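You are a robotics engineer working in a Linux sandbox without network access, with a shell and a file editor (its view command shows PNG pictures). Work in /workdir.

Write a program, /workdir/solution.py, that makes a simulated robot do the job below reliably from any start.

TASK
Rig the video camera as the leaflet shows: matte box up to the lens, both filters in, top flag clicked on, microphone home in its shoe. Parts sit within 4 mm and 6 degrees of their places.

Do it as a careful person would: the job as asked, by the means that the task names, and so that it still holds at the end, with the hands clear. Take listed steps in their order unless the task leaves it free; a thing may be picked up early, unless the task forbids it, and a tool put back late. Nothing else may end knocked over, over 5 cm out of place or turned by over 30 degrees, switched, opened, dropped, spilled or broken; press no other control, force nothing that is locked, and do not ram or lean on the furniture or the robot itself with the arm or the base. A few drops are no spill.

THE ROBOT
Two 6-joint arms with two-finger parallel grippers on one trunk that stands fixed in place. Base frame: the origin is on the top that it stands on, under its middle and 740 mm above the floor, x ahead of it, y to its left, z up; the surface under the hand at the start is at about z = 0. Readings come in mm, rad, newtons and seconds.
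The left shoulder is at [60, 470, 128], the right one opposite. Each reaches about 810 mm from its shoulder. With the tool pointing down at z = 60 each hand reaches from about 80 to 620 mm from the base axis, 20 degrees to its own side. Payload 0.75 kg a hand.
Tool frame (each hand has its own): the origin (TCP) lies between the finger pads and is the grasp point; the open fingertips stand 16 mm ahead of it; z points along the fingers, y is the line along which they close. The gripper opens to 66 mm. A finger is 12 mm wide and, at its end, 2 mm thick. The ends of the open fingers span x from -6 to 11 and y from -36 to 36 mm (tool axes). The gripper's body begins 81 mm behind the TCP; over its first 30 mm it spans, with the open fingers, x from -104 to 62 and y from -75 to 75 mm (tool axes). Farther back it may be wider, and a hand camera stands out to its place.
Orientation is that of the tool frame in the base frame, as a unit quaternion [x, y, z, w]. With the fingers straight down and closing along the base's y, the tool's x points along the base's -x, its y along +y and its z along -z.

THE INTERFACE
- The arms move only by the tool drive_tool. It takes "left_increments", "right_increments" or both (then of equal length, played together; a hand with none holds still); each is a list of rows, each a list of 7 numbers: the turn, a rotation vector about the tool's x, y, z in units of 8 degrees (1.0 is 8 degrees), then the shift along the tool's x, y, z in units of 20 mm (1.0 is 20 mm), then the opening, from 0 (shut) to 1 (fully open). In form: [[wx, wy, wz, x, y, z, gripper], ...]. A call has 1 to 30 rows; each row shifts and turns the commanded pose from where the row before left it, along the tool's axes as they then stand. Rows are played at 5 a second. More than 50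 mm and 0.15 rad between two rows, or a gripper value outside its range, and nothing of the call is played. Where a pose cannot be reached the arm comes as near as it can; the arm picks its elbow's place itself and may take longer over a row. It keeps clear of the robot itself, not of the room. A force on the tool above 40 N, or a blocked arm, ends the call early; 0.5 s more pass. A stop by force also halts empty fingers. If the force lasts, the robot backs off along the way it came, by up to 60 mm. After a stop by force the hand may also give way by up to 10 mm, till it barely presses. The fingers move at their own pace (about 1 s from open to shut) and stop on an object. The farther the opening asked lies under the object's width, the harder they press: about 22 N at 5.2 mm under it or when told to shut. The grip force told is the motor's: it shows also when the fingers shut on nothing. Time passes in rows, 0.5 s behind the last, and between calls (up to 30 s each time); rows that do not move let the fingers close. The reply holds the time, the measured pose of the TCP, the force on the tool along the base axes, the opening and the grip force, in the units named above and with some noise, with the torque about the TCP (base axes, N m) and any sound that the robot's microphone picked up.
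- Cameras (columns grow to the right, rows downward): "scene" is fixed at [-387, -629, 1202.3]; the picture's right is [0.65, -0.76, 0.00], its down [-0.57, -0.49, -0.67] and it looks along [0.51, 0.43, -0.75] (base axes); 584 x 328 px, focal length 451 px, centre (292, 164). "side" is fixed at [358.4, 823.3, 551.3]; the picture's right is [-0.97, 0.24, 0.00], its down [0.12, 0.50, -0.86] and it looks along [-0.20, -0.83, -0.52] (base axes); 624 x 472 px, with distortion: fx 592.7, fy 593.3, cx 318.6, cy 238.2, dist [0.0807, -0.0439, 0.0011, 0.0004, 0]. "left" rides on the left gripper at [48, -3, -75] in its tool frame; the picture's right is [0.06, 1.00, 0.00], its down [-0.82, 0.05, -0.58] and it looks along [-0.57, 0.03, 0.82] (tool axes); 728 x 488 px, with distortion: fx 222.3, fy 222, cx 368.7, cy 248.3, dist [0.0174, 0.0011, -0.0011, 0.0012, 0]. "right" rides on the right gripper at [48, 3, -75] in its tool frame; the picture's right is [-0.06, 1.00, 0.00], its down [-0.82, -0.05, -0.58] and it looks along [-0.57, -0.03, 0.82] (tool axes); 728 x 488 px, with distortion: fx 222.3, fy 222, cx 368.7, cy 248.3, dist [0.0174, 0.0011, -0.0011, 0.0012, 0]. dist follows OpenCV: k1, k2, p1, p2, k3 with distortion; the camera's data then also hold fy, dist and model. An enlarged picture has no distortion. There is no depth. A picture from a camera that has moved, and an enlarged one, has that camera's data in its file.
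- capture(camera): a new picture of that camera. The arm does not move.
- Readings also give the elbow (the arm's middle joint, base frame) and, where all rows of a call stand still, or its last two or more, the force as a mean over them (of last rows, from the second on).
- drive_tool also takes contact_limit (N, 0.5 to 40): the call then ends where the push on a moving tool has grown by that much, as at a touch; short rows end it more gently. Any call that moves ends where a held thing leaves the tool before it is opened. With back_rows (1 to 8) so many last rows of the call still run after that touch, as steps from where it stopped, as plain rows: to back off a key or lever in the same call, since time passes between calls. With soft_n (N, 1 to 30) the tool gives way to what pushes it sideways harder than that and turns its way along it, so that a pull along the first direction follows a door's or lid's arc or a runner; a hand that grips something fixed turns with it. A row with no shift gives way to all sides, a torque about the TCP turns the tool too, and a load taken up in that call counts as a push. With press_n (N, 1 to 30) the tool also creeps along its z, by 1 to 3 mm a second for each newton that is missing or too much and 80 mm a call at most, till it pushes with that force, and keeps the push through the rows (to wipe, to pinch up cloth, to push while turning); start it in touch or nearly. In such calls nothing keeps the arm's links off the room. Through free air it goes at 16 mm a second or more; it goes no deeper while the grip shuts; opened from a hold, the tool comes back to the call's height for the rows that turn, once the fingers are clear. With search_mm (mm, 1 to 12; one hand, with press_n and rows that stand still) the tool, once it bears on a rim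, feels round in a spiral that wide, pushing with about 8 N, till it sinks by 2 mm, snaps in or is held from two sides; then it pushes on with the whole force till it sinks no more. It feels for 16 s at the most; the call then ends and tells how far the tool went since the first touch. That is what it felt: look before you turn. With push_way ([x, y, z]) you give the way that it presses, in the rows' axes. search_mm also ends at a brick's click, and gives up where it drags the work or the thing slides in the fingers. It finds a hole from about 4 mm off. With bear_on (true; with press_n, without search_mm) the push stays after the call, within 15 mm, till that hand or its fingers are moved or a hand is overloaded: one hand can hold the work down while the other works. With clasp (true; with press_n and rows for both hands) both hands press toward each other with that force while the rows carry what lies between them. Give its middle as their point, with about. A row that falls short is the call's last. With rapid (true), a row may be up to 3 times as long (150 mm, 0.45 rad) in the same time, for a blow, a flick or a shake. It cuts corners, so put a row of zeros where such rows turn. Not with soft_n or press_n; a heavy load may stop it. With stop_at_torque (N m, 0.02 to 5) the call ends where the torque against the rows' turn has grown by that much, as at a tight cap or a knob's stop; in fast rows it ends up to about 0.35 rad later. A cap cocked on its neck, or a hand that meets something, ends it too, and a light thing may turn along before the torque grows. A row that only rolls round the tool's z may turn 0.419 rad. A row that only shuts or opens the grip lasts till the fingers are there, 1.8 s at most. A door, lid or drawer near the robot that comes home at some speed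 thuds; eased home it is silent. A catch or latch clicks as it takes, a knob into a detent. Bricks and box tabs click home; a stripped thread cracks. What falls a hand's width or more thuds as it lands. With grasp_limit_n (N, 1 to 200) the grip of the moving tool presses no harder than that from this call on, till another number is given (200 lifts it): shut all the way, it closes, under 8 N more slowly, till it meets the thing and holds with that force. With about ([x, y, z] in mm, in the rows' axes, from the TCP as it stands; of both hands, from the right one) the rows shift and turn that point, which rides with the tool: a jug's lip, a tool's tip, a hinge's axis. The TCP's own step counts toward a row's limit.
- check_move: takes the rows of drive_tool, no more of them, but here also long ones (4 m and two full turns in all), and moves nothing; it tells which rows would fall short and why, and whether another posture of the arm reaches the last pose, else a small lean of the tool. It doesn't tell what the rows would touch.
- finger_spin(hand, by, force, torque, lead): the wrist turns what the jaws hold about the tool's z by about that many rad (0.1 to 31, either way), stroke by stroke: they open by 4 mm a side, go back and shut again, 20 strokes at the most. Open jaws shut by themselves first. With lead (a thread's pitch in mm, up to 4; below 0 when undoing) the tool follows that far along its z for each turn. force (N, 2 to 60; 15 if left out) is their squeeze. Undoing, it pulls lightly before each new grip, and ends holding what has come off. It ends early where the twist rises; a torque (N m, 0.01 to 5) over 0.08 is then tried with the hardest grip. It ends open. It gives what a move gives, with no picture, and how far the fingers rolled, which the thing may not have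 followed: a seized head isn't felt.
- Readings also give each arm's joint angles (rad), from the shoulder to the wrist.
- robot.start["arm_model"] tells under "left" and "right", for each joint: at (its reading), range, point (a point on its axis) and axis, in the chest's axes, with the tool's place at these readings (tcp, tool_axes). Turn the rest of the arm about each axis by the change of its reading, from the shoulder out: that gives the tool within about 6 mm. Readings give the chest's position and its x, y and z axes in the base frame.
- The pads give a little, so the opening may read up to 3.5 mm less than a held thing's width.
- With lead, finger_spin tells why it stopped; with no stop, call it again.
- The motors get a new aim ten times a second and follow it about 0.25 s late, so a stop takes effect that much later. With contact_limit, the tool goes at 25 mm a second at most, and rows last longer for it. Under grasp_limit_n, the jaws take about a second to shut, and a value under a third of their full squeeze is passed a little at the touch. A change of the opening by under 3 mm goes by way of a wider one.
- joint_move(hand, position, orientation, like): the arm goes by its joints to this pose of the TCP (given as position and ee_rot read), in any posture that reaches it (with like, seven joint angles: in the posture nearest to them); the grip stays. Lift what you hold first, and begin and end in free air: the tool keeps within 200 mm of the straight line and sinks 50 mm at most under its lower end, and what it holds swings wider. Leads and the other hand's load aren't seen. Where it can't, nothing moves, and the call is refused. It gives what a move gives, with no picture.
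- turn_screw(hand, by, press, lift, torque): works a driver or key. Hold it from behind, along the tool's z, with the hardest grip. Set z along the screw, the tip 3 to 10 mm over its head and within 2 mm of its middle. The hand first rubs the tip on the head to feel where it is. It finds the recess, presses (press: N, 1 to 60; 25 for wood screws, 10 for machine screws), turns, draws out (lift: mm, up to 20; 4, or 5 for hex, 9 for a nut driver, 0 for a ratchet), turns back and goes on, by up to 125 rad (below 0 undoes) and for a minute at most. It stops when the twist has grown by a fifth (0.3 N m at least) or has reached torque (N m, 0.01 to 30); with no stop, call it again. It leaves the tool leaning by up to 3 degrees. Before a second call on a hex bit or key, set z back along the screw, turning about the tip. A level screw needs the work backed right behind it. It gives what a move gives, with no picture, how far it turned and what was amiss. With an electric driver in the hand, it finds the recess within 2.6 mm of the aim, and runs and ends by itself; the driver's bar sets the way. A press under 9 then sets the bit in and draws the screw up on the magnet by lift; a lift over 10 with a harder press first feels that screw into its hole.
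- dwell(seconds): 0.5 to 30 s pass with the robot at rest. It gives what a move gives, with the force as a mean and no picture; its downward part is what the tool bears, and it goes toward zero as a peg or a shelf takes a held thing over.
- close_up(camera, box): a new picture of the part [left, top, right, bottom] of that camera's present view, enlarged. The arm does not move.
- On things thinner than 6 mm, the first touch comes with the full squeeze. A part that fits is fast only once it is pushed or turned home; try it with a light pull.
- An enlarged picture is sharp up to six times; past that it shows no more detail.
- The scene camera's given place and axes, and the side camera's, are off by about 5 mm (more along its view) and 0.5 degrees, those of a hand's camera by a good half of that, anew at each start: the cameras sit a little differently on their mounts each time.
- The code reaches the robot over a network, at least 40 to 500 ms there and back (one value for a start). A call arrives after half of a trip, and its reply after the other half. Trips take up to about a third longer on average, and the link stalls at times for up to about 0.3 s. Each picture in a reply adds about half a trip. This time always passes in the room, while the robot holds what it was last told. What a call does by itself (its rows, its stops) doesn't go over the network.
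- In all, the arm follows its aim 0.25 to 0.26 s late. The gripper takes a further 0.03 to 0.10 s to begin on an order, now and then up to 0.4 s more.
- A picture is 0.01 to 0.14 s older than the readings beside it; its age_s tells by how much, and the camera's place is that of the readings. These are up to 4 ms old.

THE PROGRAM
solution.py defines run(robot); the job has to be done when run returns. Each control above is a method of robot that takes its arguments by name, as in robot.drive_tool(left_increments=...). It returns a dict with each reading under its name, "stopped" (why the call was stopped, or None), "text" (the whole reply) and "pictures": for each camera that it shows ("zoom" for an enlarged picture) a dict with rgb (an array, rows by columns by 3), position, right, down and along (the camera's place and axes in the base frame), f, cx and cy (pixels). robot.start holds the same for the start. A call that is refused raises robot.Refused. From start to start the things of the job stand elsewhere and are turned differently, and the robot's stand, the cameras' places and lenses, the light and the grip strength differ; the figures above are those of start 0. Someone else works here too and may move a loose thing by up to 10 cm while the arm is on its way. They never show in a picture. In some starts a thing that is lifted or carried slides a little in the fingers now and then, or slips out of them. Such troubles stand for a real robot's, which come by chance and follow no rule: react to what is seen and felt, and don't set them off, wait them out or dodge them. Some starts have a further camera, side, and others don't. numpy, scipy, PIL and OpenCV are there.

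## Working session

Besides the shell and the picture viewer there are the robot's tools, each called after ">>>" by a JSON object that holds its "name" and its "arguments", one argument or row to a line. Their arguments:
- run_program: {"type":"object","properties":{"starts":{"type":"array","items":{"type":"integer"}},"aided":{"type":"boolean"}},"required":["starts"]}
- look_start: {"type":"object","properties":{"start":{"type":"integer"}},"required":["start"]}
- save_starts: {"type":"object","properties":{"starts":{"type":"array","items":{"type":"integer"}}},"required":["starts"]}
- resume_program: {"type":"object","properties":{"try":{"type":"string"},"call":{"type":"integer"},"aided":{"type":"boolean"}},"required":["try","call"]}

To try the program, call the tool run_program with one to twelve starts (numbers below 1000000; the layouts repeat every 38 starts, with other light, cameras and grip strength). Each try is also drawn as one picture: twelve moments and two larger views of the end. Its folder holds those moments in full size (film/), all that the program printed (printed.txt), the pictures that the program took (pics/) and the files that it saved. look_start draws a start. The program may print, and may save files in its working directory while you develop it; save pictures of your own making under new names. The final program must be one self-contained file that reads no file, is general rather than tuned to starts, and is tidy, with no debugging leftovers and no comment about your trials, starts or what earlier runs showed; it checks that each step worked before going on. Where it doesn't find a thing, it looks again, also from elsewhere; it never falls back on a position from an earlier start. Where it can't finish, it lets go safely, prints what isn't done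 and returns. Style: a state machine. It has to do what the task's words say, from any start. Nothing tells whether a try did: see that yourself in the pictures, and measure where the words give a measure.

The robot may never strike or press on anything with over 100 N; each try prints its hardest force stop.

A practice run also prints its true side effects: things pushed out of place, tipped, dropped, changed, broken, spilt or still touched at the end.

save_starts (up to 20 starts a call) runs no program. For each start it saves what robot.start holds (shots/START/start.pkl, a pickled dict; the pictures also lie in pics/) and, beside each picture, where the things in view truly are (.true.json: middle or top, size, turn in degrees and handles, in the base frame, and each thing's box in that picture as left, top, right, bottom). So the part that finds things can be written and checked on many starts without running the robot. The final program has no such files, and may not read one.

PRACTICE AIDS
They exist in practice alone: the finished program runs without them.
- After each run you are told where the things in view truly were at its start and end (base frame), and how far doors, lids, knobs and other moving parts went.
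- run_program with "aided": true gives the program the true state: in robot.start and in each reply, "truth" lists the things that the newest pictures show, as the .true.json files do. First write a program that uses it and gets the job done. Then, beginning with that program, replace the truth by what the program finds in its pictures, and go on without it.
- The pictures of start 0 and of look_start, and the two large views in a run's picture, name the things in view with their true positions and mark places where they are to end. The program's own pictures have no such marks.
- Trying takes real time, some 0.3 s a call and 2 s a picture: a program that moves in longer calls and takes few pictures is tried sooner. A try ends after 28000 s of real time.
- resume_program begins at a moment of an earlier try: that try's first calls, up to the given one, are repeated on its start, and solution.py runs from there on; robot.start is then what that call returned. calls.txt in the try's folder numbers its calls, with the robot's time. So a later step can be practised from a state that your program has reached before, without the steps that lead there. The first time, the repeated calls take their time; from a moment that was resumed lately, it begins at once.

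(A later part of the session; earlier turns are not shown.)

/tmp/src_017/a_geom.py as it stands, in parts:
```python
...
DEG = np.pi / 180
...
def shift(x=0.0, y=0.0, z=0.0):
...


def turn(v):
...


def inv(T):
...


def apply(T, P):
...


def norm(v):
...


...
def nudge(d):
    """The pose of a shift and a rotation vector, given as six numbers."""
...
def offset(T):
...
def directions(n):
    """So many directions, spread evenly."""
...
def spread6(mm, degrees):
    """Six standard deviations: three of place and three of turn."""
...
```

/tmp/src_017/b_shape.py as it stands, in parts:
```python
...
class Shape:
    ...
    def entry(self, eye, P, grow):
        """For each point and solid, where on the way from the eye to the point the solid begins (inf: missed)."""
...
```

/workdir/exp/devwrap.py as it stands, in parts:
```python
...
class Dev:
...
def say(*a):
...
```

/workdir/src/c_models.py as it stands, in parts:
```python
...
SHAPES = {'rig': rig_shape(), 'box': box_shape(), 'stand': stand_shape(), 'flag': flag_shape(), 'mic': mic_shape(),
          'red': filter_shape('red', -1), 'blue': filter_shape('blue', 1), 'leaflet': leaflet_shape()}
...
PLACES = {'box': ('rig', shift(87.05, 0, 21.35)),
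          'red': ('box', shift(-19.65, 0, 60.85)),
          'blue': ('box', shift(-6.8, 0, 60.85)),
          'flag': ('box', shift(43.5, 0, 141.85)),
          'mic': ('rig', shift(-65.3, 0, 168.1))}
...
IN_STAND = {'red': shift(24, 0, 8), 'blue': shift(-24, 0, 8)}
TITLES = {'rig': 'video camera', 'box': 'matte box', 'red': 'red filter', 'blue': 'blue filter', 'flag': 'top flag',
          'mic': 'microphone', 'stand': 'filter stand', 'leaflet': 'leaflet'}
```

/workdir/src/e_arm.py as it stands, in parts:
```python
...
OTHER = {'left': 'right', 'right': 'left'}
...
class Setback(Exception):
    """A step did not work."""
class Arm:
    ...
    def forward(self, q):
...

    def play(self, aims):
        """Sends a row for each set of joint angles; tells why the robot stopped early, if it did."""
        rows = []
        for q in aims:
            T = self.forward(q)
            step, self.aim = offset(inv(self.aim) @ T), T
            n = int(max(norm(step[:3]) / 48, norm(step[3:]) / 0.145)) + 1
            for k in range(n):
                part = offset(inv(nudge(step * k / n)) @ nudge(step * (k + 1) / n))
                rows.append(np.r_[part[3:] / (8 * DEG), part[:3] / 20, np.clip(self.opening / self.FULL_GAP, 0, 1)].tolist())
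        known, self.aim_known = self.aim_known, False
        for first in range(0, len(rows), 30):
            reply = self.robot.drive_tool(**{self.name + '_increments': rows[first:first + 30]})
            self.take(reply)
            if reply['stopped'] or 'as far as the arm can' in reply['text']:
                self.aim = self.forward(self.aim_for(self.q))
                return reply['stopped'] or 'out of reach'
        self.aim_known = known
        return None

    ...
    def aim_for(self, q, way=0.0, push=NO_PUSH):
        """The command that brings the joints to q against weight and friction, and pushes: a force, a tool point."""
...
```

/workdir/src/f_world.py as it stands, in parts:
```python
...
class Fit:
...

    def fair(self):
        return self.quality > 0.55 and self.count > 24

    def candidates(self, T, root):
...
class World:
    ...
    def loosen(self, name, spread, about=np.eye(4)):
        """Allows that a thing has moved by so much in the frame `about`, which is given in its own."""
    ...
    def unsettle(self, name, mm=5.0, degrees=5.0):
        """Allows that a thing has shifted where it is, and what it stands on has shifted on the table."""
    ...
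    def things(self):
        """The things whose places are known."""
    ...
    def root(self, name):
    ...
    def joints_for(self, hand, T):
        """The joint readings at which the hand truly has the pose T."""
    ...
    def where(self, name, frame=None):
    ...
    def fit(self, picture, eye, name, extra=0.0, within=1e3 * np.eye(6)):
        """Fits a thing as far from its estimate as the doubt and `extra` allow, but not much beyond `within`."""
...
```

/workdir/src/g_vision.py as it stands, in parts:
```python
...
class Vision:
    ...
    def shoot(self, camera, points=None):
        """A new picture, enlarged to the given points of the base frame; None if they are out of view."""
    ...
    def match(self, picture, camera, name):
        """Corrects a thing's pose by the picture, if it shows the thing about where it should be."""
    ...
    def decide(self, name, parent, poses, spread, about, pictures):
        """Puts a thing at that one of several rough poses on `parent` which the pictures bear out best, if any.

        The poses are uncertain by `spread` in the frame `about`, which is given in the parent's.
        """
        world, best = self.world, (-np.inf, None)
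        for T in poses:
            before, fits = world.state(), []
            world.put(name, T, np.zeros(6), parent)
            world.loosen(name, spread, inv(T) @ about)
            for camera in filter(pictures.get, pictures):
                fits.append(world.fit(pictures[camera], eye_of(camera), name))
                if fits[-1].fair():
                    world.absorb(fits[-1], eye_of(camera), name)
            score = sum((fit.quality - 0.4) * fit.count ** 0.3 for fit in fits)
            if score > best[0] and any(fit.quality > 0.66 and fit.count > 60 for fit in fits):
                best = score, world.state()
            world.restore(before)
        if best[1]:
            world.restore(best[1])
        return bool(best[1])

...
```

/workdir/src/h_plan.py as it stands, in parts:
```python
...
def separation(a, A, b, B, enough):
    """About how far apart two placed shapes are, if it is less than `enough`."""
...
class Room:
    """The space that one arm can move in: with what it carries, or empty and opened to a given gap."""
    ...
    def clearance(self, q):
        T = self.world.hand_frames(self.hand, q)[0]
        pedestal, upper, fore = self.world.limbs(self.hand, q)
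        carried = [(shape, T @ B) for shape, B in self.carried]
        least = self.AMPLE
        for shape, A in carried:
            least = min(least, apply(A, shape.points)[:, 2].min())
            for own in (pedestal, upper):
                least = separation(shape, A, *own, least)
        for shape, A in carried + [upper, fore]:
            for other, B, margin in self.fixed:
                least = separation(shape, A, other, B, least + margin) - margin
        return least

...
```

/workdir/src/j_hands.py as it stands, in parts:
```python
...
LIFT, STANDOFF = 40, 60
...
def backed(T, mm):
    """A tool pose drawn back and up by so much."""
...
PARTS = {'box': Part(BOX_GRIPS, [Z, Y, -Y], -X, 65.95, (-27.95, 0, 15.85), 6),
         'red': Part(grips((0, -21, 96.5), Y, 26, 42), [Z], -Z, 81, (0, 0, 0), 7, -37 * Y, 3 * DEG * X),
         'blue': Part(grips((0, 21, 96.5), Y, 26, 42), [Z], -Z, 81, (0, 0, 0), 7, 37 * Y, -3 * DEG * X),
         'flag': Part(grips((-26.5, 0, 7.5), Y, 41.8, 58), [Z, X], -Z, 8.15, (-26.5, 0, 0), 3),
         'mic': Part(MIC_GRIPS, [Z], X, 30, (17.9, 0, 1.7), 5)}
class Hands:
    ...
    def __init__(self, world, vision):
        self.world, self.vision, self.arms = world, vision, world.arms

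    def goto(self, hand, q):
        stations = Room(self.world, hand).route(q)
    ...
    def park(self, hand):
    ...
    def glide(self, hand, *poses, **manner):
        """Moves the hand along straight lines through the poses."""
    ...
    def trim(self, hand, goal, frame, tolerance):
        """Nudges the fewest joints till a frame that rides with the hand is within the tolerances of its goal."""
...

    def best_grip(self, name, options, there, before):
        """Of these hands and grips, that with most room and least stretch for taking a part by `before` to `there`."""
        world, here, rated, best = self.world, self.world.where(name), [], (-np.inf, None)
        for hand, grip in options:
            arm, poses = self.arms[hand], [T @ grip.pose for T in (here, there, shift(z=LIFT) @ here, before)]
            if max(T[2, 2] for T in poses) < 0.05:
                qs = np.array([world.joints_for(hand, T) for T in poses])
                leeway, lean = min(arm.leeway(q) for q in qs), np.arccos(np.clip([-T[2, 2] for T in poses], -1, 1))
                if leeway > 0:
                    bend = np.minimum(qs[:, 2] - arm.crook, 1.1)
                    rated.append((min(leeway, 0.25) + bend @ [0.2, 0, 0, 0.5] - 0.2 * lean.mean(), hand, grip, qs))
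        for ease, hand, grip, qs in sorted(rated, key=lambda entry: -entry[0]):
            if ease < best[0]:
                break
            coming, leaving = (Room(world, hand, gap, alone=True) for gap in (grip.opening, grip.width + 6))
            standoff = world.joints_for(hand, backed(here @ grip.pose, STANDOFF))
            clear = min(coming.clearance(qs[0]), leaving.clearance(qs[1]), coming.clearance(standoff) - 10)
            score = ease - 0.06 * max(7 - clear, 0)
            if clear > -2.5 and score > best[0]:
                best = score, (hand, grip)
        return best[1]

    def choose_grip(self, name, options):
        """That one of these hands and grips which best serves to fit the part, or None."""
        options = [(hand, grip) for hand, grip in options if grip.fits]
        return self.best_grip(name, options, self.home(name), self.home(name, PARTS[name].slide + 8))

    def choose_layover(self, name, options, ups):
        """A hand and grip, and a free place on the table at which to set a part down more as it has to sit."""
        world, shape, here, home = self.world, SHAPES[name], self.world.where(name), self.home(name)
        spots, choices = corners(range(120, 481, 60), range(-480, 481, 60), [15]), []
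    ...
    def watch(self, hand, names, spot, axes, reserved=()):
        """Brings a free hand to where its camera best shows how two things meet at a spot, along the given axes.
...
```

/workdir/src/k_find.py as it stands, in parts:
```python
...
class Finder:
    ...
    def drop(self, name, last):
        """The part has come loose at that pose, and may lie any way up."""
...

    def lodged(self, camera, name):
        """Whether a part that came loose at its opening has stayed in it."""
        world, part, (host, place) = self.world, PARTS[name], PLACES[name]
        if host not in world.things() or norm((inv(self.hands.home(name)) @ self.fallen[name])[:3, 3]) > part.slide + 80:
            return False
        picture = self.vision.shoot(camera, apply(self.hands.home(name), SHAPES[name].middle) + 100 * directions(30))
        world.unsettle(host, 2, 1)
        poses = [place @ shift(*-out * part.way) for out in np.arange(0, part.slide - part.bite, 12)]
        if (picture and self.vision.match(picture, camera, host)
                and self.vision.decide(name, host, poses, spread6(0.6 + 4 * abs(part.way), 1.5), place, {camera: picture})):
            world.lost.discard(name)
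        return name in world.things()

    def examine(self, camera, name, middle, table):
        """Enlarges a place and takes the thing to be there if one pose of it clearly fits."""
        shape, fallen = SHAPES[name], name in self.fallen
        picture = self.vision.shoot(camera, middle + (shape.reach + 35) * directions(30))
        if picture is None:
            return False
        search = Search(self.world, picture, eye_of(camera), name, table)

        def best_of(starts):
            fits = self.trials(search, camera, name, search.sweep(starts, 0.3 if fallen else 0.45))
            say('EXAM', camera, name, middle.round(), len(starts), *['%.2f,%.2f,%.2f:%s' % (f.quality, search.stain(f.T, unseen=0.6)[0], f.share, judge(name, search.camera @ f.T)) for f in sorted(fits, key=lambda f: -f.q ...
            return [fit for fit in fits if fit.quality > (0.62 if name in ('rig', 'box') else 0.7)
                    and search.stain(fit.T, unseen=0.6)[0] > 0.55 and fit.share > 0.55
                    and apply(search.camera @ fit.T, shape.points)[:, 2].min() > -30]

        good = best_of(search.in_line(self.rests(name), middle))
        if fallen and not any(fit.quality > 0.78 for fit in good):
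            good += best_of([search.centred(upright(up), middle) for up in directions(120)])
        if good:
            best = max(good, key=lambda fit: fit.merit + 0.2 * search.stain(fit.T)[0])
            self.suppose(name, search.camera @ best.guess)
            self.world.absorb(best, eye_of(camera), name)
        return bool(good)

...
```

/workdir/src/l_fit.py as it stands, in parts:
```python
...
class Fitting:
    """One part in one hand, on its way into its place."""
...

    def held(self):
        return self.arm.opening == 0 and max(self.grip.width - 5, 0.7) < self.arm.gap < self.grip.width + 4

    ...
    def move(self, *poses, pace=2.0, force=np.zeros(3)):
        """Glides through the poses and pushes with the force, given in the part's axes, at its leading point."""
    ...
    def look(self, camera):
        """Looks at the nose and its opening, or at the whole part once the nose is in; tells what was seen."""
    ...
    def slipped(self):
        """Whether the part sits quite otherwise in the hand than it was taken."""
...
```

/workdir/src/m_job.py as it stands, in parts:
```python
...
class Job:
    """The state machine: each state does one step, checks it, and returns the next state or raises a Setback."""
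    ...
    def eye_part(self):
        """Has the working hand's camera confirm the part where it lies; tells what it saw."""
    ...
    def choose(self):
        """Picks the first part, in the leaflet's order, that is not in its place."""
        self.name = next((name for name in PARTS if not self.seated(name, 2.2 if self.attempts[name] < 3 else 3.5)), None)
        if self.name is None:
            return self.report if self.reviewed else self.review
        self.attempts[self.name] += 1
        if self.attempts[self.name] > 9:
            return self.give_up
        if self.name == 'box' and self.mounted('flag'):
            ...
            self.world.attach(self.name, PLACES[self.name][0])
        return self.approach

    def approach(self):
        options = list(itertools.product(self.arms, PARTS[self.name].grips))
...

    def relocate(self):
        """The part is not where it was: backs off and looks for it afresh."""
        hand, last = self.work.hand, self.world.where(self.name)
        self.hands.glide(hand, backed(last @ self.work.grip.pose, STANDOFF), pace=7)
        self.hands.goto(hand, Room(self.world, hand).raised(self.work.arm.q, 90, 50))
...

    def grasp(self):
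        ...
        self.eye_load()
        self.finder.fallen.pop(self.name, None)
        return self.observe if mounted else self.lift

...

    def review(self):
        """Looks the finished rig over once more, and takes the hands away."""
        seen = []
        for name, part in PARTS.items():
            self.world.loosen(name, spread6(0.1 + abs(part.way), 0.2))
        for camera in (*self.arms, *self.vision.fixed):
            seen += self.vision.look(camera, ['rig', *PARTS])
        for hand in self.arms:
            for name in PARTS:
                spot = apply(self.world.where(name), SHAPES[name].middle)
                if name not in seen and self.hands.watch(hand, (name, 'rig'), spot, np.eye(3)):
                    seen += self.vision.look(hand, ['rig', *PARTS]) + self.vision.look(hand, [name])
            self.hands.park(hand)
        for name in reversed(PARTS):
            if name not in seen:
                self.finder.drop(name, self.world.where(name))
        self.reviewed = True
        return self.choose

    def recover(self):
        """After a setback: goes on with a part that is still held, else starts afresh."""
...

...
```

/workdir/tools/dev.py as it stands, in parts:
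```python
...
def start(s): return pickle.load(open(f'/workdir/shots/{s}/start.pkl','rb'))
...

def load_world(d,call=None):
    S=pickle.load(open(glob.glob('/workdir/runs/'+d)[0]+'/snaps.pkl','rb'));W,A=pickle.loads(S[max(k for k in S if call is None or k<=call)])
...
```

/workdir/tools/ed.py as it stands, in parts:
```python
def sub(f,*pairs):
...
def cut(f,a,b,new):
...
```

```bash
cd /workdir; cat > /tmp/e.py <<'E'
from ed import *
sub('src/e_arm.py',
"""    def play(self, aims):""",'''    def row(self, A, B):
        """The row that takes the tool from one pose to another."""
        step = offset(inv(A) @ B)
        return np.r_[step[3:] / (8 * DEG), step[:3] / 20, np.clip(self.opening / self.FULL_GAP, 0, 1)].tolist()

    def allows(self, q):
        """Whether the robot lets the arm take this posture, and not too near its own body."""
        poses = [self.aim] + [self.forward(step) for step in np.linspace(self.q, self.aim_for(q), 12)]
        rows = [self.row(A, B) for A, B in zip(poses, poses[1:])]
        return f' {len(rows)} (' not in self.robot.check_move(**{self.name + '_increments': rows})['text']

    def play(self, aims):''',
"""            for k in range(n):
                part = offset(inv(nudge(step * k / n)) @ nudge(step * (k + 1) / n))
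                rows.append(np.r_[part[3:] / (8 * DEG), part[:3] / 20, np.clip(self.opening / self.FULL_GAP, 0, 1)].tolist())
""","""            rows += [self.row(nudge(step * k / n), nudge(step * (k + 1) / n)) for k in range(n)]
""")
sub('src/h_plan.py',
"least = separation(shape, A, *own, least)","least = separation(shape, A, *own, least + 12) - 12")
sub('src/j_hands.py',
"""        self.world, self.vision, self.arms = world, vision, world.arms
""","""        self.world, self.vision, self.arms = world, vision, world.arms
        self.failed_grips = []
""")
cut('src/j_hands.py','    def best_grip(','    def choose_grip(','''    def best_grip(self, name, options, there, before):
        """Of these hands and grips, that with most room and least stretch for taking a part by `before` to `there`."""
        world, here, rough, rated = self.world, self.world.where(name), [], []
        for hand, grip in options:
            arm, poses = self.arms[hand], [T @ grip.pose for T in (here, there, shift(z=LIFT) @ here, before)]
            leans = np.arccos(np.clip([-T[2, 2] for T in poses], -1, 1))
            if leans.max() < 93 * DEG:
                qs = np.array([world.joints_for(hand, T) for T in poses])
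                leeway, bends = min(arm.leeway(q) for q in qs), np.minimum(qs[:, 2] - arm.crook, 1.1)
                failures = sum(user == hand and abs(q - qs[0]).max() < 0.2 for user, q in self.failed_grips)
                ease = min(leeway, 0.25) + bends @ [0.2, 0, 0, 0.5] - 0.2 * leans.mean() - 0.3 * failures
                if leeway > 0:
                    rough.append((ease, hand, grip, qs))
        rough.sort(key=lambda entry: entry[0])
        while rough or rated:
            if rough and (not rated or rough[-1][0] > rated[-1][0]):
                ease, hand, grip, qs = rough.pop()
                coming, leaving = (Room(world, hand, gap, alone=True) for gap in (grip.opening, grip.width + 6))
                standoff = world.joints_for(hand, backed(here @ grip.pose, STANDOFF))
                clear = min(coming.clearance(qs[0]), leaving.clearance(qs[1]), coming.clearance(standoff) - 10)
                if clear > -2.5:
                    rated.append((ease - 0.06 * max(7 - clear, 0), hand, grip, qs))
                    rated.sort(key=lambda entry: entry[0])
            else:
                _, hand, grip, qs = rated.pop()
                if world.root(name) == hand or self.arms[hand].allows(qs[0] + [0, 0, 0.02, 0, 0, 0]):
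                    return hand, grip
        return None

''')
cut('src/m_job.py','    def approach(','    def relocate(','''    def plan(self):
        """Chooses a hand and a grip: to fit the part at once or, where none serves, to set it down better first."""
        for hand in self.arms:
            self.hands.park(hand)
        part = PARTS[self.name]
        options = list(itertools.product(self.arms, part.grips))
        chosen, self.layover = self.hands.choose_grip(self.name, options), None
        if chosen is None:
            chosen, self.layover = self.hands.choose_layover(self.name, options, part.ups)
        self.work = Fitting(self.hands, self.name, *chosen)
        return self.approach

    def approach(self):
        """Brings the open fingers round the part, looking at it again at each step."""
        work, world = self.work, self.world
        self.hands.failed_grips.append((work.hand, world.joints_for(work.hand, work.pick_up())))
        work.arm.opening = work.grip.opening
        self.hands.goto(work.hand, world.joints_for(work.hand, work.pick_up(STANDOFF)))
        for back, pace in ((22, 7), (0, 3), (0, 0)):
            if self.name not in self.eye_part():
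                return self.relocate
            if pace:
                self.hands.glide(work.hand, work.pick_up(back), pace=pace)
        self.hands.trim(work.hand, work.pick_up(), np.eye(4), spread6((1.2, 0.8, 1.2), 0.7))
        if norm((work.pick_up() - world.where(work.hand))[:3, 3]) > 5:
            raise Setback(f'the hand does not get to the {TITLES[self.name]}')
        return self.grasp

''')
sub('src/m_job.py',"        return self.approach\n\n    def plan","        return self.plan\n\n    def plan",
"backed(last @ self.work.grip.pose, STANDOFF)","self.work.pick_up(STANDOFF)",
"""        self.finder.fallen.pop(self.name, None)
""","""        self.hands.failed_grips.pop()
        self.finder.fallen.pop(self.name, None)
""")
sub('src/l_fit.py',"    def held(self):",'''    def pick_up(self, back=0):
        """The hand's pose for taking the part where it lies, or so far back from that."""
        return backed(self.world.where(self.name) @ self.grip.pose, back)

    def held(self):''')
E
PYTHONPATH=tools python3 /tmp/e.py; sed -i 's/^def load_world/Arm.allows=lambda s,q: True\ndef load_world/' tools/dev.py; tools/bd.sh; python3 tools/grips.py $(seq 0 37) | cut -c1-175; tools/lg.sh 019_start13 0 999 '' 150 | grep -A45 -m1 "STATE review"
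```

```text
2151 solution.py
 0 r  0 r0 b1.7,1.34 l0.56 c 1 | l 28 r0 b2.0,1.12 l0.75 c 8 | l 28 r0 b1.8,1.02 l0.27 c 4 | r  8 r0 b1.8,1.15 l0.19 c 4 | l 12 r0 b1.5,1.70 l0.24 c10 1.3s
 1 r  0 r0 b1.9,1.11 l0.37 c 1 | l 36 r0 b1.3,1.10 l0.49 c 8 | l 48 r0 b0.9,1.12 l0.35 c 3 | r 16 r0 b2.2,1.05 l0.38 c 3 | l  0 r0 b2.2,1.35 l0.49 c10 1.3s
 2 r  0 r0 b2.0,1.83 l0.74 c 1 | r 40 r0 b0.8,1.77 l0.42 c 8 | r 56 r0 b0.7,1.93 l0.28 c 8 | r  0 r0 b2.2,1.60 l0.25 c 5 | l 12 r0 b2.3,1.16 l0.55 c10 1.2s
 3 r  0 r0 b2.0,1.75 l0.65 c 1 | l 48 r0 b1.7,0.65 l0.35 c 8 | r 40 r0 b0.6,1.61 l0.26 c 8 | r  0 r0 b2.4,1.50 l0.40 c 5 | l 18 r0 b2.5,1.17 l0.32 c10 1.4s
 4 r  0 r0 b1.3,1.11 l0.37 c 1 | l 36 r0 b1.7,1.10 l0.49 c 8 | l 48 r0 b1.6,1.12 l0.57 c 3 | r 16 r0 b1.8,1.05 l0.44 c 3 | l  0 r0 b2.1,1.35 l0.42 c10 1.2s
 5 r  0 r0 b1.4,1.11 l0.37 c 1 | l 36 r0 b2.0,1.10 l0.49 c 8 | l 48 r0 b2.0,1.12 l0.57 c 3 | r 16 r0 b2.3,1.05 l0.39 c 3 | l  0 r0 b2.0,1.35 l0.49 c10 1.1s
 6 r  0 r0 b1.8,1.11 l0.37 c 1 | l 36 r0 b1.8,1.10 l0.49 c 8 | l 48 r0 b1.5,1.12 l0.46 c 3 | r 16 r0 b2.3,1.01 l0.27 c 3 | l  0 r0 b2.0,1.33 l0.55 c 9 1.0s
 7 r  0 r0 b1.9,1.11 l0.37 c 1 | l 36 r0 b1.6,1.10 l0.49 c 8 | l 48 r0 b1.7,1.12 l0.57 c 3 | r 16 r0 b2.0,1.05 l0.44 c 3 | l  0 r0 b2.2,1.35 l0.49 c10 1.1s
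 8 r  0 r0 b1.4,1.11 l0.37 c 1 | l 36 r0 b2.2,1.10 l0.49 c 8 | l 48 r0 b2.0,1.12 l0.57 c 3 | r 16 r0 b2.3,1.05 l0.44 c 3 | l 12 r0 b1.6,1.19 l0.33 c10 1.1s
 9 r  0 r0 b1.1,1.11 l0.37 c 1 | l 36 r0 b1.9,1.10 l0.49 c 8 | l 48 r0 b1.8,1.12 l0.57 c 3 | r 16 r0 b2.2,1.05 l0.44 c 3 | l  0 r0 b2.2,1.35 l0.49 c10 1.0s
10 r  0 r0 b2.1,1.75 l0.65 c 1 | l 44 r0 b1.9,0.49 l0.06 c 8 | l 60 r0 b2.2,0.77 l0.24 c 2 | r  0 r0 b2.4,1.50 l0.39 c 4 | l 12 r0 b2.0,1.09 l0.27 c10 1.3s
11 r  0 r0 b1.5,1.34 l0.56 c 1 | l 28 r0 b1.8,1.12 l0.55 c 8 | l 28 r0 b1.9,1.01 l0.27 c 4 | r  8 r0 b2.4,1.11 l0.37 c 4 | l 12 r0 b2.4,1.70 l0.40 c 7 1.2s
12 r  0 r0 b2.0,1.75 l0.65 c 1 | r 44 r0 b0.6,1.74 l0.29 c 8 | l 60 r0 b2.4,0.77 l0.34 c 2 | r  0 r0 b2.3,1.50 l0.45 c 4 | l 28 r15 b1.4,1.17 l0.36 c 9 1.4s
13 r  0 r0 b1.7,1.11 l0.37 c 1 | l 36 r0 b1.9,1.10 l0.49 c 8 | l 48 r0 b1.9,1.12 l0.57 c 3 | r 16 r0 b1.8,1.05 l0.44 c 3 | l  6 r0 b1.8,1.26 l0.44 c10 1.1s
14 r  0 r0 b1.6,1.44 l0.61 c 1 | l 40 r0 b2.0,1.09 l0.36 c 8 | l 48 r0 b2.0,1.06 l0.48 c 3 | r  4 r0 b1.9,1.16 l0.59 c 4 | l  0 r0 b2.1,1.31 l0.32 c10 1.2s
15 r  0 r0 b2.0,1.70 l0.71 c 1 | l 48 r0 b1.8,1.08 l0.36 c 8 | l 56 r0 b1.5,1.11 l0.27 c 2 | r  0 r0 b2.3,1.43 l0.26 c 4 | l  0 r0 b2.2,1.18 l0.48 c10 1.4s
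16 r  0 r0 b1.7,1.46 l0.60 c 1 | l 24 r0 b2.3,1.13 l0.53 c 8 | l 24 r0 b2.3,1.04 l0.51 c 4 | r  0 r0 b1.9,1.08 l0.53 c 4 | l  0 r0 b2.5,1.68 l0.28 c 7 1.1s
17 r  0 r0 b2.0,1.69 l0.70 c 1 | l 48 r0 b1.6,1.08 l0.35 c 8 | l 56 r0 b1.5,1.11 l0.27 c 2 | r  0 r0 b2.0,1.43 l0.26 c 4 | l 15 r15 b1.9,1.12 l0.25 c11 1.5s
18 r  0 r0 b2.1,1.82 l0.73 c 1 | l 44 r0 b1.8,1.10 l0.37 c 8 | r 48 r0 b1.1,1.87 l0.29 c 8 | r 12 r0 b2.4,1.69 l0.41 c 4 | l  0 r0 b2.3,1.30 l0.52 c10 1.2s
19 r  0 r0 b1.5,1.48 l0.32 c 1 | l 48 r0 b1.3,0.83 l0.52 c 8 | l 60 r0 b1.0,0.89 l0.41 c 2 | r  0 r0 b2.1,1.20 l0.47 c 5 | l 23 r15 b2.4,1.12 l0.39 c 9 1.4s
20 r  0 r0 b2.0,1.75 l0.65 c 1 | r 48 r0 b0.9,1.79 l0.33 c 8 | r 56 r0 b0.6,1.82 l0.24 c 8 | r  0 r0 b2.2,1.50 l0.45 c 4 | l 24 r0 b1.0,1.32 l0.29 c 9 1.2s
21 r 32 r0 b0.9,1.17 l0.22 c-1 | l 40 r0 b1.7,1.09 l0.36 c 8 | l 48 r0 b1.8,1.06 l0.48 c 3 | r  0 r0 b2.5,1.12 l0.31 c 4 | l  0 r0 b2.2,1.31 l0.32 c10 1.1s
22 r  0 r0 b0.9,1.11 l0.37 c 1 | l 36 r0 b1.8,1.10 l0.49 c 8 | l 48 r0 b1.9,1.12 l0.57 c 3 | r 16 r0 b2.2,1.05 l0.44 c 3 | l  0 r0 b2.1,1.35 l0.49 c10 1.2s
23 r  0 r0 b1.3,1.11 l0.25 c 1 | l 36 r0 b1.9,1.10 l0.49 c 8 | l 48 r0 b1.8,1.12 l0.57 c 3 | r 16 r0 b2.3,1.05 l0.44 c 3 | l  0 r0 b2.1,1.35 l0.49 c10 1.2s
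24 r  0 r0 b1.3,1.11 l0.37 c 1 | l 36 r0 b1.2,1.10 l0.49 c 8 | l 48 r0 b0.9,1.12 l0.43 c 3 | r 20 r0 b2.6,1.09 l0.25 c 3 | l  0 r0 b1.1,1.33 l0.48 c10 1.2s
25 r  0 r0 b1.7,1.08 l0.34 c 1 | l 36 r0 b1.4,1.10 l0.49 c 8 | l 48 r0 b1.2,1.12 l0.57 c 3 | r 16 r0 b2.1,1.01 l0.32 c 3 | l  0 r0 b2.2,1.35 l0.49 c10 1.1s
26 r  0 r0 b1.0,1.11 l0.37 c 1 | l 36 r0 b2.4,1.10 l0.46 c 8 | l 48 r0 b2.3,1.12 l0.51 c 3 | r 16 r0 b2.5,1.05 l0.26 c 3 | l  0 r0 b1.2,1.35 l0.49 c10 1.3s
27 r  0 r0 b1.7,1.46 l0.63 c 1 | l 48 r0 b2.1,0.83 l0.18 c 8 | l 60 r0 b2.3,0.89 l0.42 c 2 | r  0 r0 b2.3,1.20 l0.47 c 4 | l 15 r15 b1.1,1.13 l0.26 c11 1.4s
28 r  0 r0 b1.7,1.48 l0.64 c 1 | l 48 r0 b1.8,0.83 l0.52 c 8 | l 60 r0 b1.6,0.89 l0.42 c 2 | r  0 r0 b2.4,1.17 l0.38 c 4 | l  6 r0 b2.3,1.06 l0.38 c10 1.3s
29 r  0 r0 b2.2,1.11 l0.37 c 1 | l 36 r0 b2.4,1.10 l0.45 c 8 | l 48 r0 b2.4,1.12 l0.46 c 3 | r 20 r0 b1.5,1.09 l0.30 c 3 | l  0 r0 b1.2,1.33 l0.55 c10 1.2s
30 r  0 r0 b1.0,1.69 l0.60 c 1 | l 48 r0 b1.6,1.08 l0.35 c 8 | r 56 r0 b0.6,1.86 l0.22 c 8 | r  0 r0 b2.2,1.41 l0.59 c 4 | l  0 r0 b2.0,1.18 l0.48 c10 1.0s
31 r  0 r0 b1.4,1.11 l0.37 c 1 | l 36 r0 b1.6,1.10 l0.49 c 8 | l 48 r0 b1.5,1.12 l0.57 c 3 | r  8 r0 b2.5,0.88 l0.26 c 4 | l  0 r0 b2.4,1.35 l0.44 c10 1.1s
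32 r  0 r0 b1.8,1.61 l0.68 c 1 | r 40 r0 b0.7,1.56 l0.35 c 8 | r 52 r0 b0.7,1.67 l0.27 c 8 | r  0 r0 b2.0,1.33 l0.37 c 5 | l  0 r0 b1.9,1.10 l0.27 c10 1.1s
33 r  0 r0 b1.7,1.11 l0.37 c 1 | l 36 r0 b1.3,1.10 l0.49 c 8 | l 48 r0 b1.0,1.12 l0.49 c 3 | NONE | l 12 r0 b1.8,1.49 l0.58 c10 1.3s
34 r  0 r0 b1.6,1.44 l0.45 c 1 | l 40 r0 b2.2,1.09 l0.36 c 8 | l 48 r0 b2.0,1.06 l0.48 c 3 | r  0 r0 b2.2,1.09 l0.53 c 4 | l  0 r0 b1.4,1.28 l0.53 c10 1.2s
35 r  0 r0 b1.8,1.44 l0.61 c 1 | l 40 r0 b1.5,1.09 l0.36 c 8 | l 48 r0 b1.3,1.06 l0.48 c 3 | r  0 r0 b1.7,1.09 l0.53 c 4 | l  0 r0 b1.9,1.31 l0.32 c10 1.1s
36 r  0 r0 b1.7,1.44 l0.51 c 1 | l 40 r0 b1.8,1.09 l0.36 c 8 | l 48 r0 b1.5,1.06 l0.47 c 3 | r  0 r0 b2.5,1.12 l0.31 c 4 | l  0 r0 b2.3,1.28 l0.53 c10 1.3s
37 r  0 r0 b1.7,1.11 l0.37 c 1 | l 36 r0 b1.8,1.10 l0.49 c 8 | l 48 r0 b1.5,1.12 l0.45 c 3 | r 16 r0 b2.2,1.05 l0.44 c 3 | l  0 r0 b1.9,1.35 l0.49 c10 1.1s
[326 590s] STATE review None
[327 590s]   fit left rig q0.75 n285 s0 (0.1 0.1 0.3 | -0.1 0.0 0.1) 
[327 590s]   fit left box q0.81 n325 s1 (0.2 0.0 0.1 | -0.1 0.0 0.4) 
[327 590s]   fit left red q0.84 n80 s1 (-0.1 -0.2 0.8 | 0.2 0.1 -0.2) 
[327 590s]   fit left blue q0.91 n104 s7 (-0.5 -0.2 -0.3 | 0.6 0.8 -0.9) 
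[327 590s]   fit left flag q0.84 n216 s15 (0.6 -0.6 -0.1 | 1.8 1.1 0.1) 
[328 590s]   fit right rig q0.00 n21 s0 (-0.0 -0.0 0.0 | 0.0 0.0 0.0) 
[329 590s]   fit scene rig q0.88 n59 s4 (0.6 0.9 -0.2 | 0.3 -0.2 0.5) 
[329 590s]   fit scene box q0.90 n27 s3 (-0.3 0.1 -0.2 | 0.6 0.4 -0.2) 
[329 590s]   fit scene mic q0.96 n25 s1 (0.1 -0.5 -0.4 | 0.1 -0.0 0.0) 
[330 590s]   fit side rig q0.81 n600 s8 (1.9 -2.9 -1.0 | 0.0 0.2 -0.8) 
[330 590s]   fit side box q0.76 n235 s15 (2.0 1.6 -1.1 | 1.1 -0.0 -0.2) 
[330 590s]   fit side red q0.87 n37 s10 (-0.3 0.1 3.4 | -0.2 0.1 0.1) 
[330 590s]   fit side blue q0.80 n22 s2 (-0.0 -0.1 0.5 | 0.5 0.2 -0.2) 
[330 590s]   fit side flag q0.88 n84 s3 (1.3 -0.3 -1.2 | -0.2 0.5 -0.2) 
[330 590s]   fit side mic q0.80 n147 s2 (-0.4 0.5 -0.5 | -0.3 -0.1 -0.1) 
[331 599s] STATE choose None
[331 599s] STATE approach red
[333 604s]   fit left box q0.84 n312 s2 (-0.4 0.6 0.0 | 0.7 -0.1 -0.2) 
[333 604s]   fit left red q0.92 n109 s23 (-0.2 -0.7 -3.1 | 0.4 -0.2 0.1) 
[333 604s]   fit left red q0.92 n109 s0 (-0.1 -0.6 -3.3 | 0.5 -0.0 0.1) WIDE
[335 608s]   fit left box q0.82 n306 s2 (-0.5 0.7 1.0 | 0.3 0.0 -0.0) 
[335 608s]   fit left red q0.93 n109 s7 (0.1 -0.2 -1.7 | 0.1 -0.1 0.0) 
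[337 612s]   fit left box q0.77 n295 s1 (-0.5 0.3 0.7 | 0.2 0.1 0.1) 
[337 612s]   fit left red q0.94 n109 s4 (0.3 -0.1 -1.3 | -0.0 0.0 -0.0) 
[337 612s]  trim (-0.5 -0.1 -0.2 | 0.1 0.3 -0.0) 0 (-0.5 -0.1 -0.2 | 0.1 0.3 -0.0)
[337 612s] STATE grasp red
[339 614s]   fit left red q0.90 n95 s0 (-1.3 -0.3 -0.4 | 0.1 0.2 0.1) 
[339 614s] STATE observe red left gap 24.80 (-0.7 0.2 -0.9 | 0.4 0.2 0.0)
[341 620s]   fit left red q0.91 n95 s0 (0.1 0.1 -0.0 | 0.1 0.0 0.3) 
[341 620s]   fit left box q0.79 n301 s2 (-0.7 -0.2 0.7 | 0.1 0.2 0.2) 
[341 620s]   fit left rig q0.52 n191 s5 (-0.2 -0.6 1.1 | 0.2 0.4 -0.1) 
[341 620s]   fit left rig q0.57 n191 s0 (-1.2 -1.1 1.7 | -0.1 0.3 0.1) WIDE
[342 620s]   fit right box q0.87 n115 s7 (0.5 -1.0 -2.4 | -0.3 -0.9 -0.4) 
[342 620s]   fit right red q0.93 n49 s3 (0.6 -0.1 -0.8 | -0.2 1.0 0.1) 
[342 620s]   fit right rig q0.79 n338 s0 (-0.1 -0.2 -0.4 | 0.1 0.0 -0.1) 
[342 620s]  err d80.1 (0.6 0.0 0.9 | 0.2 0.4 0.4) box (-0.3 -0.7 0.6 | -0.5 0.3 0.3) grip (-0.2 0.2 -1.7 | 0.5 -0.6 0.1) b0 lag0.0
[342 620s] STATE seat red left gap 24.80 (-0.2 0.2 -1.7 | 0.5 -0.6 0.1)
[345 625s]   fit left red q0.95 n91 s1 (-0.4 -0.2 0.2 | -0.3 -0.1 0.1) 
[345 625s]   fit left box q0.76 n288 s1 (0.5 0.1 0.0 | 0.2 0.0 -0.5) 
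[345 625s]   fit left rig q0.50 n195 s2 (-0.3 -0.3 0.5 | 0.1 0.2 -0.2) 
[345 625s]   fit left rig q0.57 n195 s0 (-1.6 -0.8 1.7 | 0.4 1.3 0.5) WIDE
[346 625s]   fit right box q0.81 n133 s9 (0.1 -0.5 -1.2 | -0.2 -1.2 0.1) 
[346 625s]   fit right red q0.94 n48 s1 (0.2 -0.2 0.6 | 0.2 0.4 0.1) 
[346 625s]   fit right rig q0.78 n294 s0 (-0.2 0.0 -0.2 | -0.0 0.1 -0.2) 
[346 625s]  err d81.3 (0.2 -0.2 -0.3 | 0.2 0.3 0.5) box (0.0 -0.7 0.7 | -0.5 0.1 0.0) grip (-0.1 0.2 -1.5 | 0.5 -1.1 0.3) b0 lag1.0
```

```bash
cd /workdir; cat > /tmp/e.py <<'E'
from ed import *
sub('src/h_plan.py',"least + 12) - 12","least + 6) - 6")
sub('src/f_world.py',"self.count > 24\n","self.count > 24 + 3 * min(self.surprise, 20)\n",
"    def fair(self):\n",'    def fair(self):\n        """Whether enough edges agree; the farther from the guess, the more it takes."""\n')
cut('src/m_job.py','    def review(self)','    def recover(self)','''    def review(self):
        """Sees that each part is still on the finished rig, and takes the hands away."""
        hands = self.work.hand, OTHER[self.work.hand]
        for name, part in PARTS.items():
            self.world.loosen(name, spread6(0.1 + 0.5 * abs(part.way), 0.2))
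        seen = self.vision.look(hands[0], ['rig', *PARTS])
        for hand in hands:
            for name in PARTS:
                spot = apply(self.world.where(name), SHAPES[name].middle)
                if name not in seen and self.hands.watch(hand, (name, 'rig'), spot, np.eye(3)):
                    seen += self.vision.look(hand, ['rig', *PARTS]) + self.vision.look(hand, [name])
            self.hands.park(hand)
        for name in reversed(PARTS):
            if name not in seen:
                self.finder.drop(name, self.world.where(name))
        self.reviewed = True
        return self.choose

''')
E
PYTHONPATH=tools python3 /tmp/e.py; tools/bd.sh; python3 tools/grips.py 24 31 33 26| cut -c1-175; for r in 018_start30 019_start24; do tools/lg.sh $r 0 999 '' 170 | grep -B3 -A9 -m1 "held thing"; done; grep -h -B30 "held thing" runs/01[5-9]*/log.txt | grep -E "STATE|SETBACK" | grep -B1 "held thing" | cut -c1-70
```

```text
2151 solution.py
24 r  0 r0 b1.3,1.11 l0.37 c 1 | l 36 r0 b1.2,1.10 l0.49 c 8 | l 48 r0 b0.9,1.12 l0.43 c 3 | r 16 r0 b2.6,1.05 l0.26 c 3 | l  0 r0 b1.1,1.33 l0.48 c10 1.3s
31 r  0 r0 b1.4,1.11 l0.37 c 1 | l 36 r0 b1.6,1.10 l0.49 c 8 | l 48 r0 b1.5,1.12 l0.57 c 3 | r  8 r0 b2.5,0.88 l0.26 c 4 | l  0 r0 b2.4,1.35 l0.44 c10 1.0s
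33 r  0 r0 b1.7,1.11 l0.37 c 1 | l 36 r0 b1.3,1.10 l0.49 c 8 | l 48 r0 b1.0,1.12 l0.49 c 3 | r 20 r0 b2.4,1.13 l0.39 c 1 | l 12 r0 b1.8,1.49 l0.58 c10 1.2s
26 r  0 r0 b1.0,1.11 l0.37 c 1 | l 36 r0 b2.4,1.10 l0.46 c 8 | l 48 r0 b2.3,1.12 l0.51 c 3 | r 16 r0 b2.5,1.05 l0.26 c 3 | l  0 r0 b1.2,1.35 l0.49 c10 1.2s
[27 45s] STATE grasp box
[29 46s]   fit right box q0.66 n600 s1 (1.2 -1.8 0.2 | -0.3 0.1 -0.0) 
[29 46s] STATE lift box right gap 55.60 (-1.1 0.1 -1.0 | 0.5 -0.2 -0.2)
[30 51s] REPLY stopped in row 16 (right hand): the held thing left the tool; the commanded pose is now the measured one ['stopped in row 16 (right hand): the held thing l
[30 51s] SETBACK stopped in row 16 (right hand): the held thing left the tool; the commanded pose is now the measured one
[30 51s] STATE recover box right gap 0.00 (-1.1 0.1 -1.0 | 0.5 -0.2 -0.2)
[33 57s]   fit right rig q0.76 n600 s1 (-0.3 0.8 -0.8 | 0.1 0.3 -0.3) 
[33 57s]   fit right box q0.79 n216 s22 (-3.4 10.7 -1.3 | -9.7 -0.9 -0.1) 
[33 57s] STATE survey box
[36 63s]   fit left rig q0.81 n600 s1 (-0.6 -0.2 -0.9 | 0.0 0.2 0.3) 
[37 63s]   fit left rig q0.85 n541 s0 (0.2 -0.0 -0.1 | -0.0 -0.0 -0.0) 
[37 63s]   fit left stand q0.97 n61 s1 (0.6 0.1 0.2 | 0.0 0.3 -0.1) 
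[37 63s]   fit left mic q0.88 n184 s2 (-0.3 -0.2 0.4 | -0.4 -0.4 0.2) 
[96 201s] STATE grasp red
[98 204s]   fit left red q0.93 n98 s1 (-1.4 0.7 0.1 | -0.2 0.1 0.1) 
[98 204s] STATE lift red left gap 24.80 (-0.3 0.2 0.6 | 0.5 0.1 -0.0)
[99 208s] REPLY stopped in row 15 (left hand): the held thing left the tool; the commanded pose is now the measured one ['stopped in row 15 (left hand): the held thing le
[99 208s] SETBACK stopped in row 15 (left hand): the held thing left the tool; the commanded pose is now the measured one
[99 208s] STATE recover red left gap 0.00 (-0.3 0.2 0.6 | 0.5 0.1 -0.0)
[103 215s] EXAM left red [516. 281.  53.] 9 0.88,0.58,0.29:? 0.66,0.57,0.44:? 0.63,0.66,0.45:? 0.55,0.69,0.44:?
[103 215s] EXAM left red [516. 281.  53.] 120 0.90,0.39,0.94:? 0.68,0.50,0.63:? 0.64,0.61,0.25:? 0.63,0.69,0.26:?
[104 215s] EXAM left red [477. 311. 103.] 9 0.68,0.62,0.44:? 0.60,0.64,0.49:? 0.54,0.61,0.84:? 0.51,0.72,0.53:?
[104 215s] EXAM left red [477. 311. 103.] 120 0.68,0.56,0.47:? 0.65,0.65,0.39:? 0.64,0.38,0.70:? 0.53,0.76,0.40:?
[105 215s] EXAM left red [520. 291.  71.] 9 0.85,0.57,0.29:? 0.68,0.60,0.43:? 0.64,0.66,0.66:? 0.62,0.70,0.47:?
[105 215s] EXAM left red [520. 291.  71.] 120 0.86,0.41,0.94:? 0.75,0.34,0.95:? 0.59,0.70,0.41:? 0.57,0.70,0.45:?
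[105 215s] STATE survey red
[79 151s] STATE lift red right gap 25.00 (0.2 0.1 -0.7 | -0.1 0.3 -0.4
[80 157s] SETBACK stopped in row 20 (right hand): the held thing left 
--
[28 45s] STATE lift box right gap 55.60 (1.0 -0.0 -0.4 | -0.3 -0.0 -0.
[29 50s] SETBACK stopped in row 21 (right hand): the held thing left t
--
[51 89s] STATE carry box right gap 55.60 (-1.1 0.1 -0.2 | 0.3 -0.3 -0.
[53 96s] SETBACK the right arm was stopped on its way (stopped in row 
--
[260 430s] STATE carry box right gap 55.60 (0.5 0.3 -0.9 | 0.9 -1.3 -0
[263 438s] SETBACK the right arm was stopped on its way (stopped in ro
--
[27 37s] STATE lift box right gap 55.40 (-0.1 0.0 -0.6 | -0.0 0.0 -0.1
[28 43s] SETBACK stopped in row 20 (right hand): the held thing left t
--
[48 81s] STATE carry box right gap 55.40 (0.4 -0.1 0.1 | -0.4 0.4 0.2)
[50 85s] SETBACK the right arm was stopped on its way (stopped in row 
--
[124 261s] STATE insert box
[126 266s] SETBACK stopped in row 9 (left hand): the held thing left t
--
[255 516s] STATE lift red left gap 24.80 (-0.1 -0.3 -1.5 | -0.8 0.3 0.
[256 520s] SETBACK stopped in row 12 (left hand): the held thing left 
--
[29 46s] STATE lift box right gap 55.60 (-1.1 0.1 -1.0 | 0.5 -0.2 -0.2
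[30 51s] SETBACK stopped in row 16 (right hand): the held thing left t
--
[98 204s] STATE lift red left gap 24.80 (-0.3 0.2 0.6 | 0.5 0.1 -0.0)
[99 208s] SETBACK stopped in row 15 (left hand): the held thing left t
```

```bash
cd /workdir; cat > /tmp/e.py <<'E'
from ed import *
cut('src/k_find.py','    def lodged(','    def examine(','''    def lodged(self, camera, name):
        """Whether a part that came loose at its opening, or over its slot in the stand, is in that."""
        world, part = self.world, PARTS[name]
        for host, place in [PLACES[name]] + ([('stand', IN_STAND[name])] if name in IN_STAND else []):
            T = world.where(host) @ place
            away = (inv(T) @ self.fallen[name])[:3, 3]
            if host not in world.things() or norm(part.across @ away) > 25 or norm(away) > part.slide + 60:
                continue
            world.unsettle(host, 2, 1)
            picture = self.vision.shoot(camera, apply(T, SHAPES[name].middle) + 100 * directions(30))
            poses = [place @ shift(*-out * part.way) for out in np.arange(0, part.slide - part.bite, 12)]
            spread = spread6(0.6 + 4 * abs(part.way), 1.5)
            if picture and self.vision.match(picture, camera, host):
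                if self.vision.decide(name, host, poses, spread, place, {camera: picture}):
                    world.lost.discard(name)
        return name in world.things()

''')
sub('src/g_vision.py',"any(fit.quality > 0.66 and fit.count > 60 for fit in fits)","any(fit.quality > 0.66 and fit.count > 50 and fit.surprise < 15 for fit in fits)")
E
PYTHONPATH=tools python3 /tmp/e.py; cat > exp/slips.py <<'E'
_lift=Job.lift;Dev.slipped=set()
def _lift2(s):
    r=_lift(s);w=s.work
    rnd=np.random.default_rng(int(abs(s.robot.start['pictures']['scene']['position'][0]*100))+len(Dev.slipped))
    if s.name not in Dev.slipped:
        Dev.slipped.add(s.name)
        if s.name in SLIP:
            d=rnd.normal(0,SLIP[s.name],2);w.move(shift(*d,0)@s.world.where(w.hand)@turn(rnd.normal(0,0.05,3)))
            w.arm.grip(w.grip.width+9);w.arm.grip(0);say('SIMSLIP',s.name,d,w.arm.gap)
            if not w.held(): raise Setback('simulated slip '+s.name)
    return r
_lift2.__name__='lift';Job.lift=_lift2
SLIP=dict(red=4,blue=12,flag=5,mic=5)
E
tools/build.sh exp/devwrap.py exp/job.py exp/slips.py
```

```text
2168 solution.py
```

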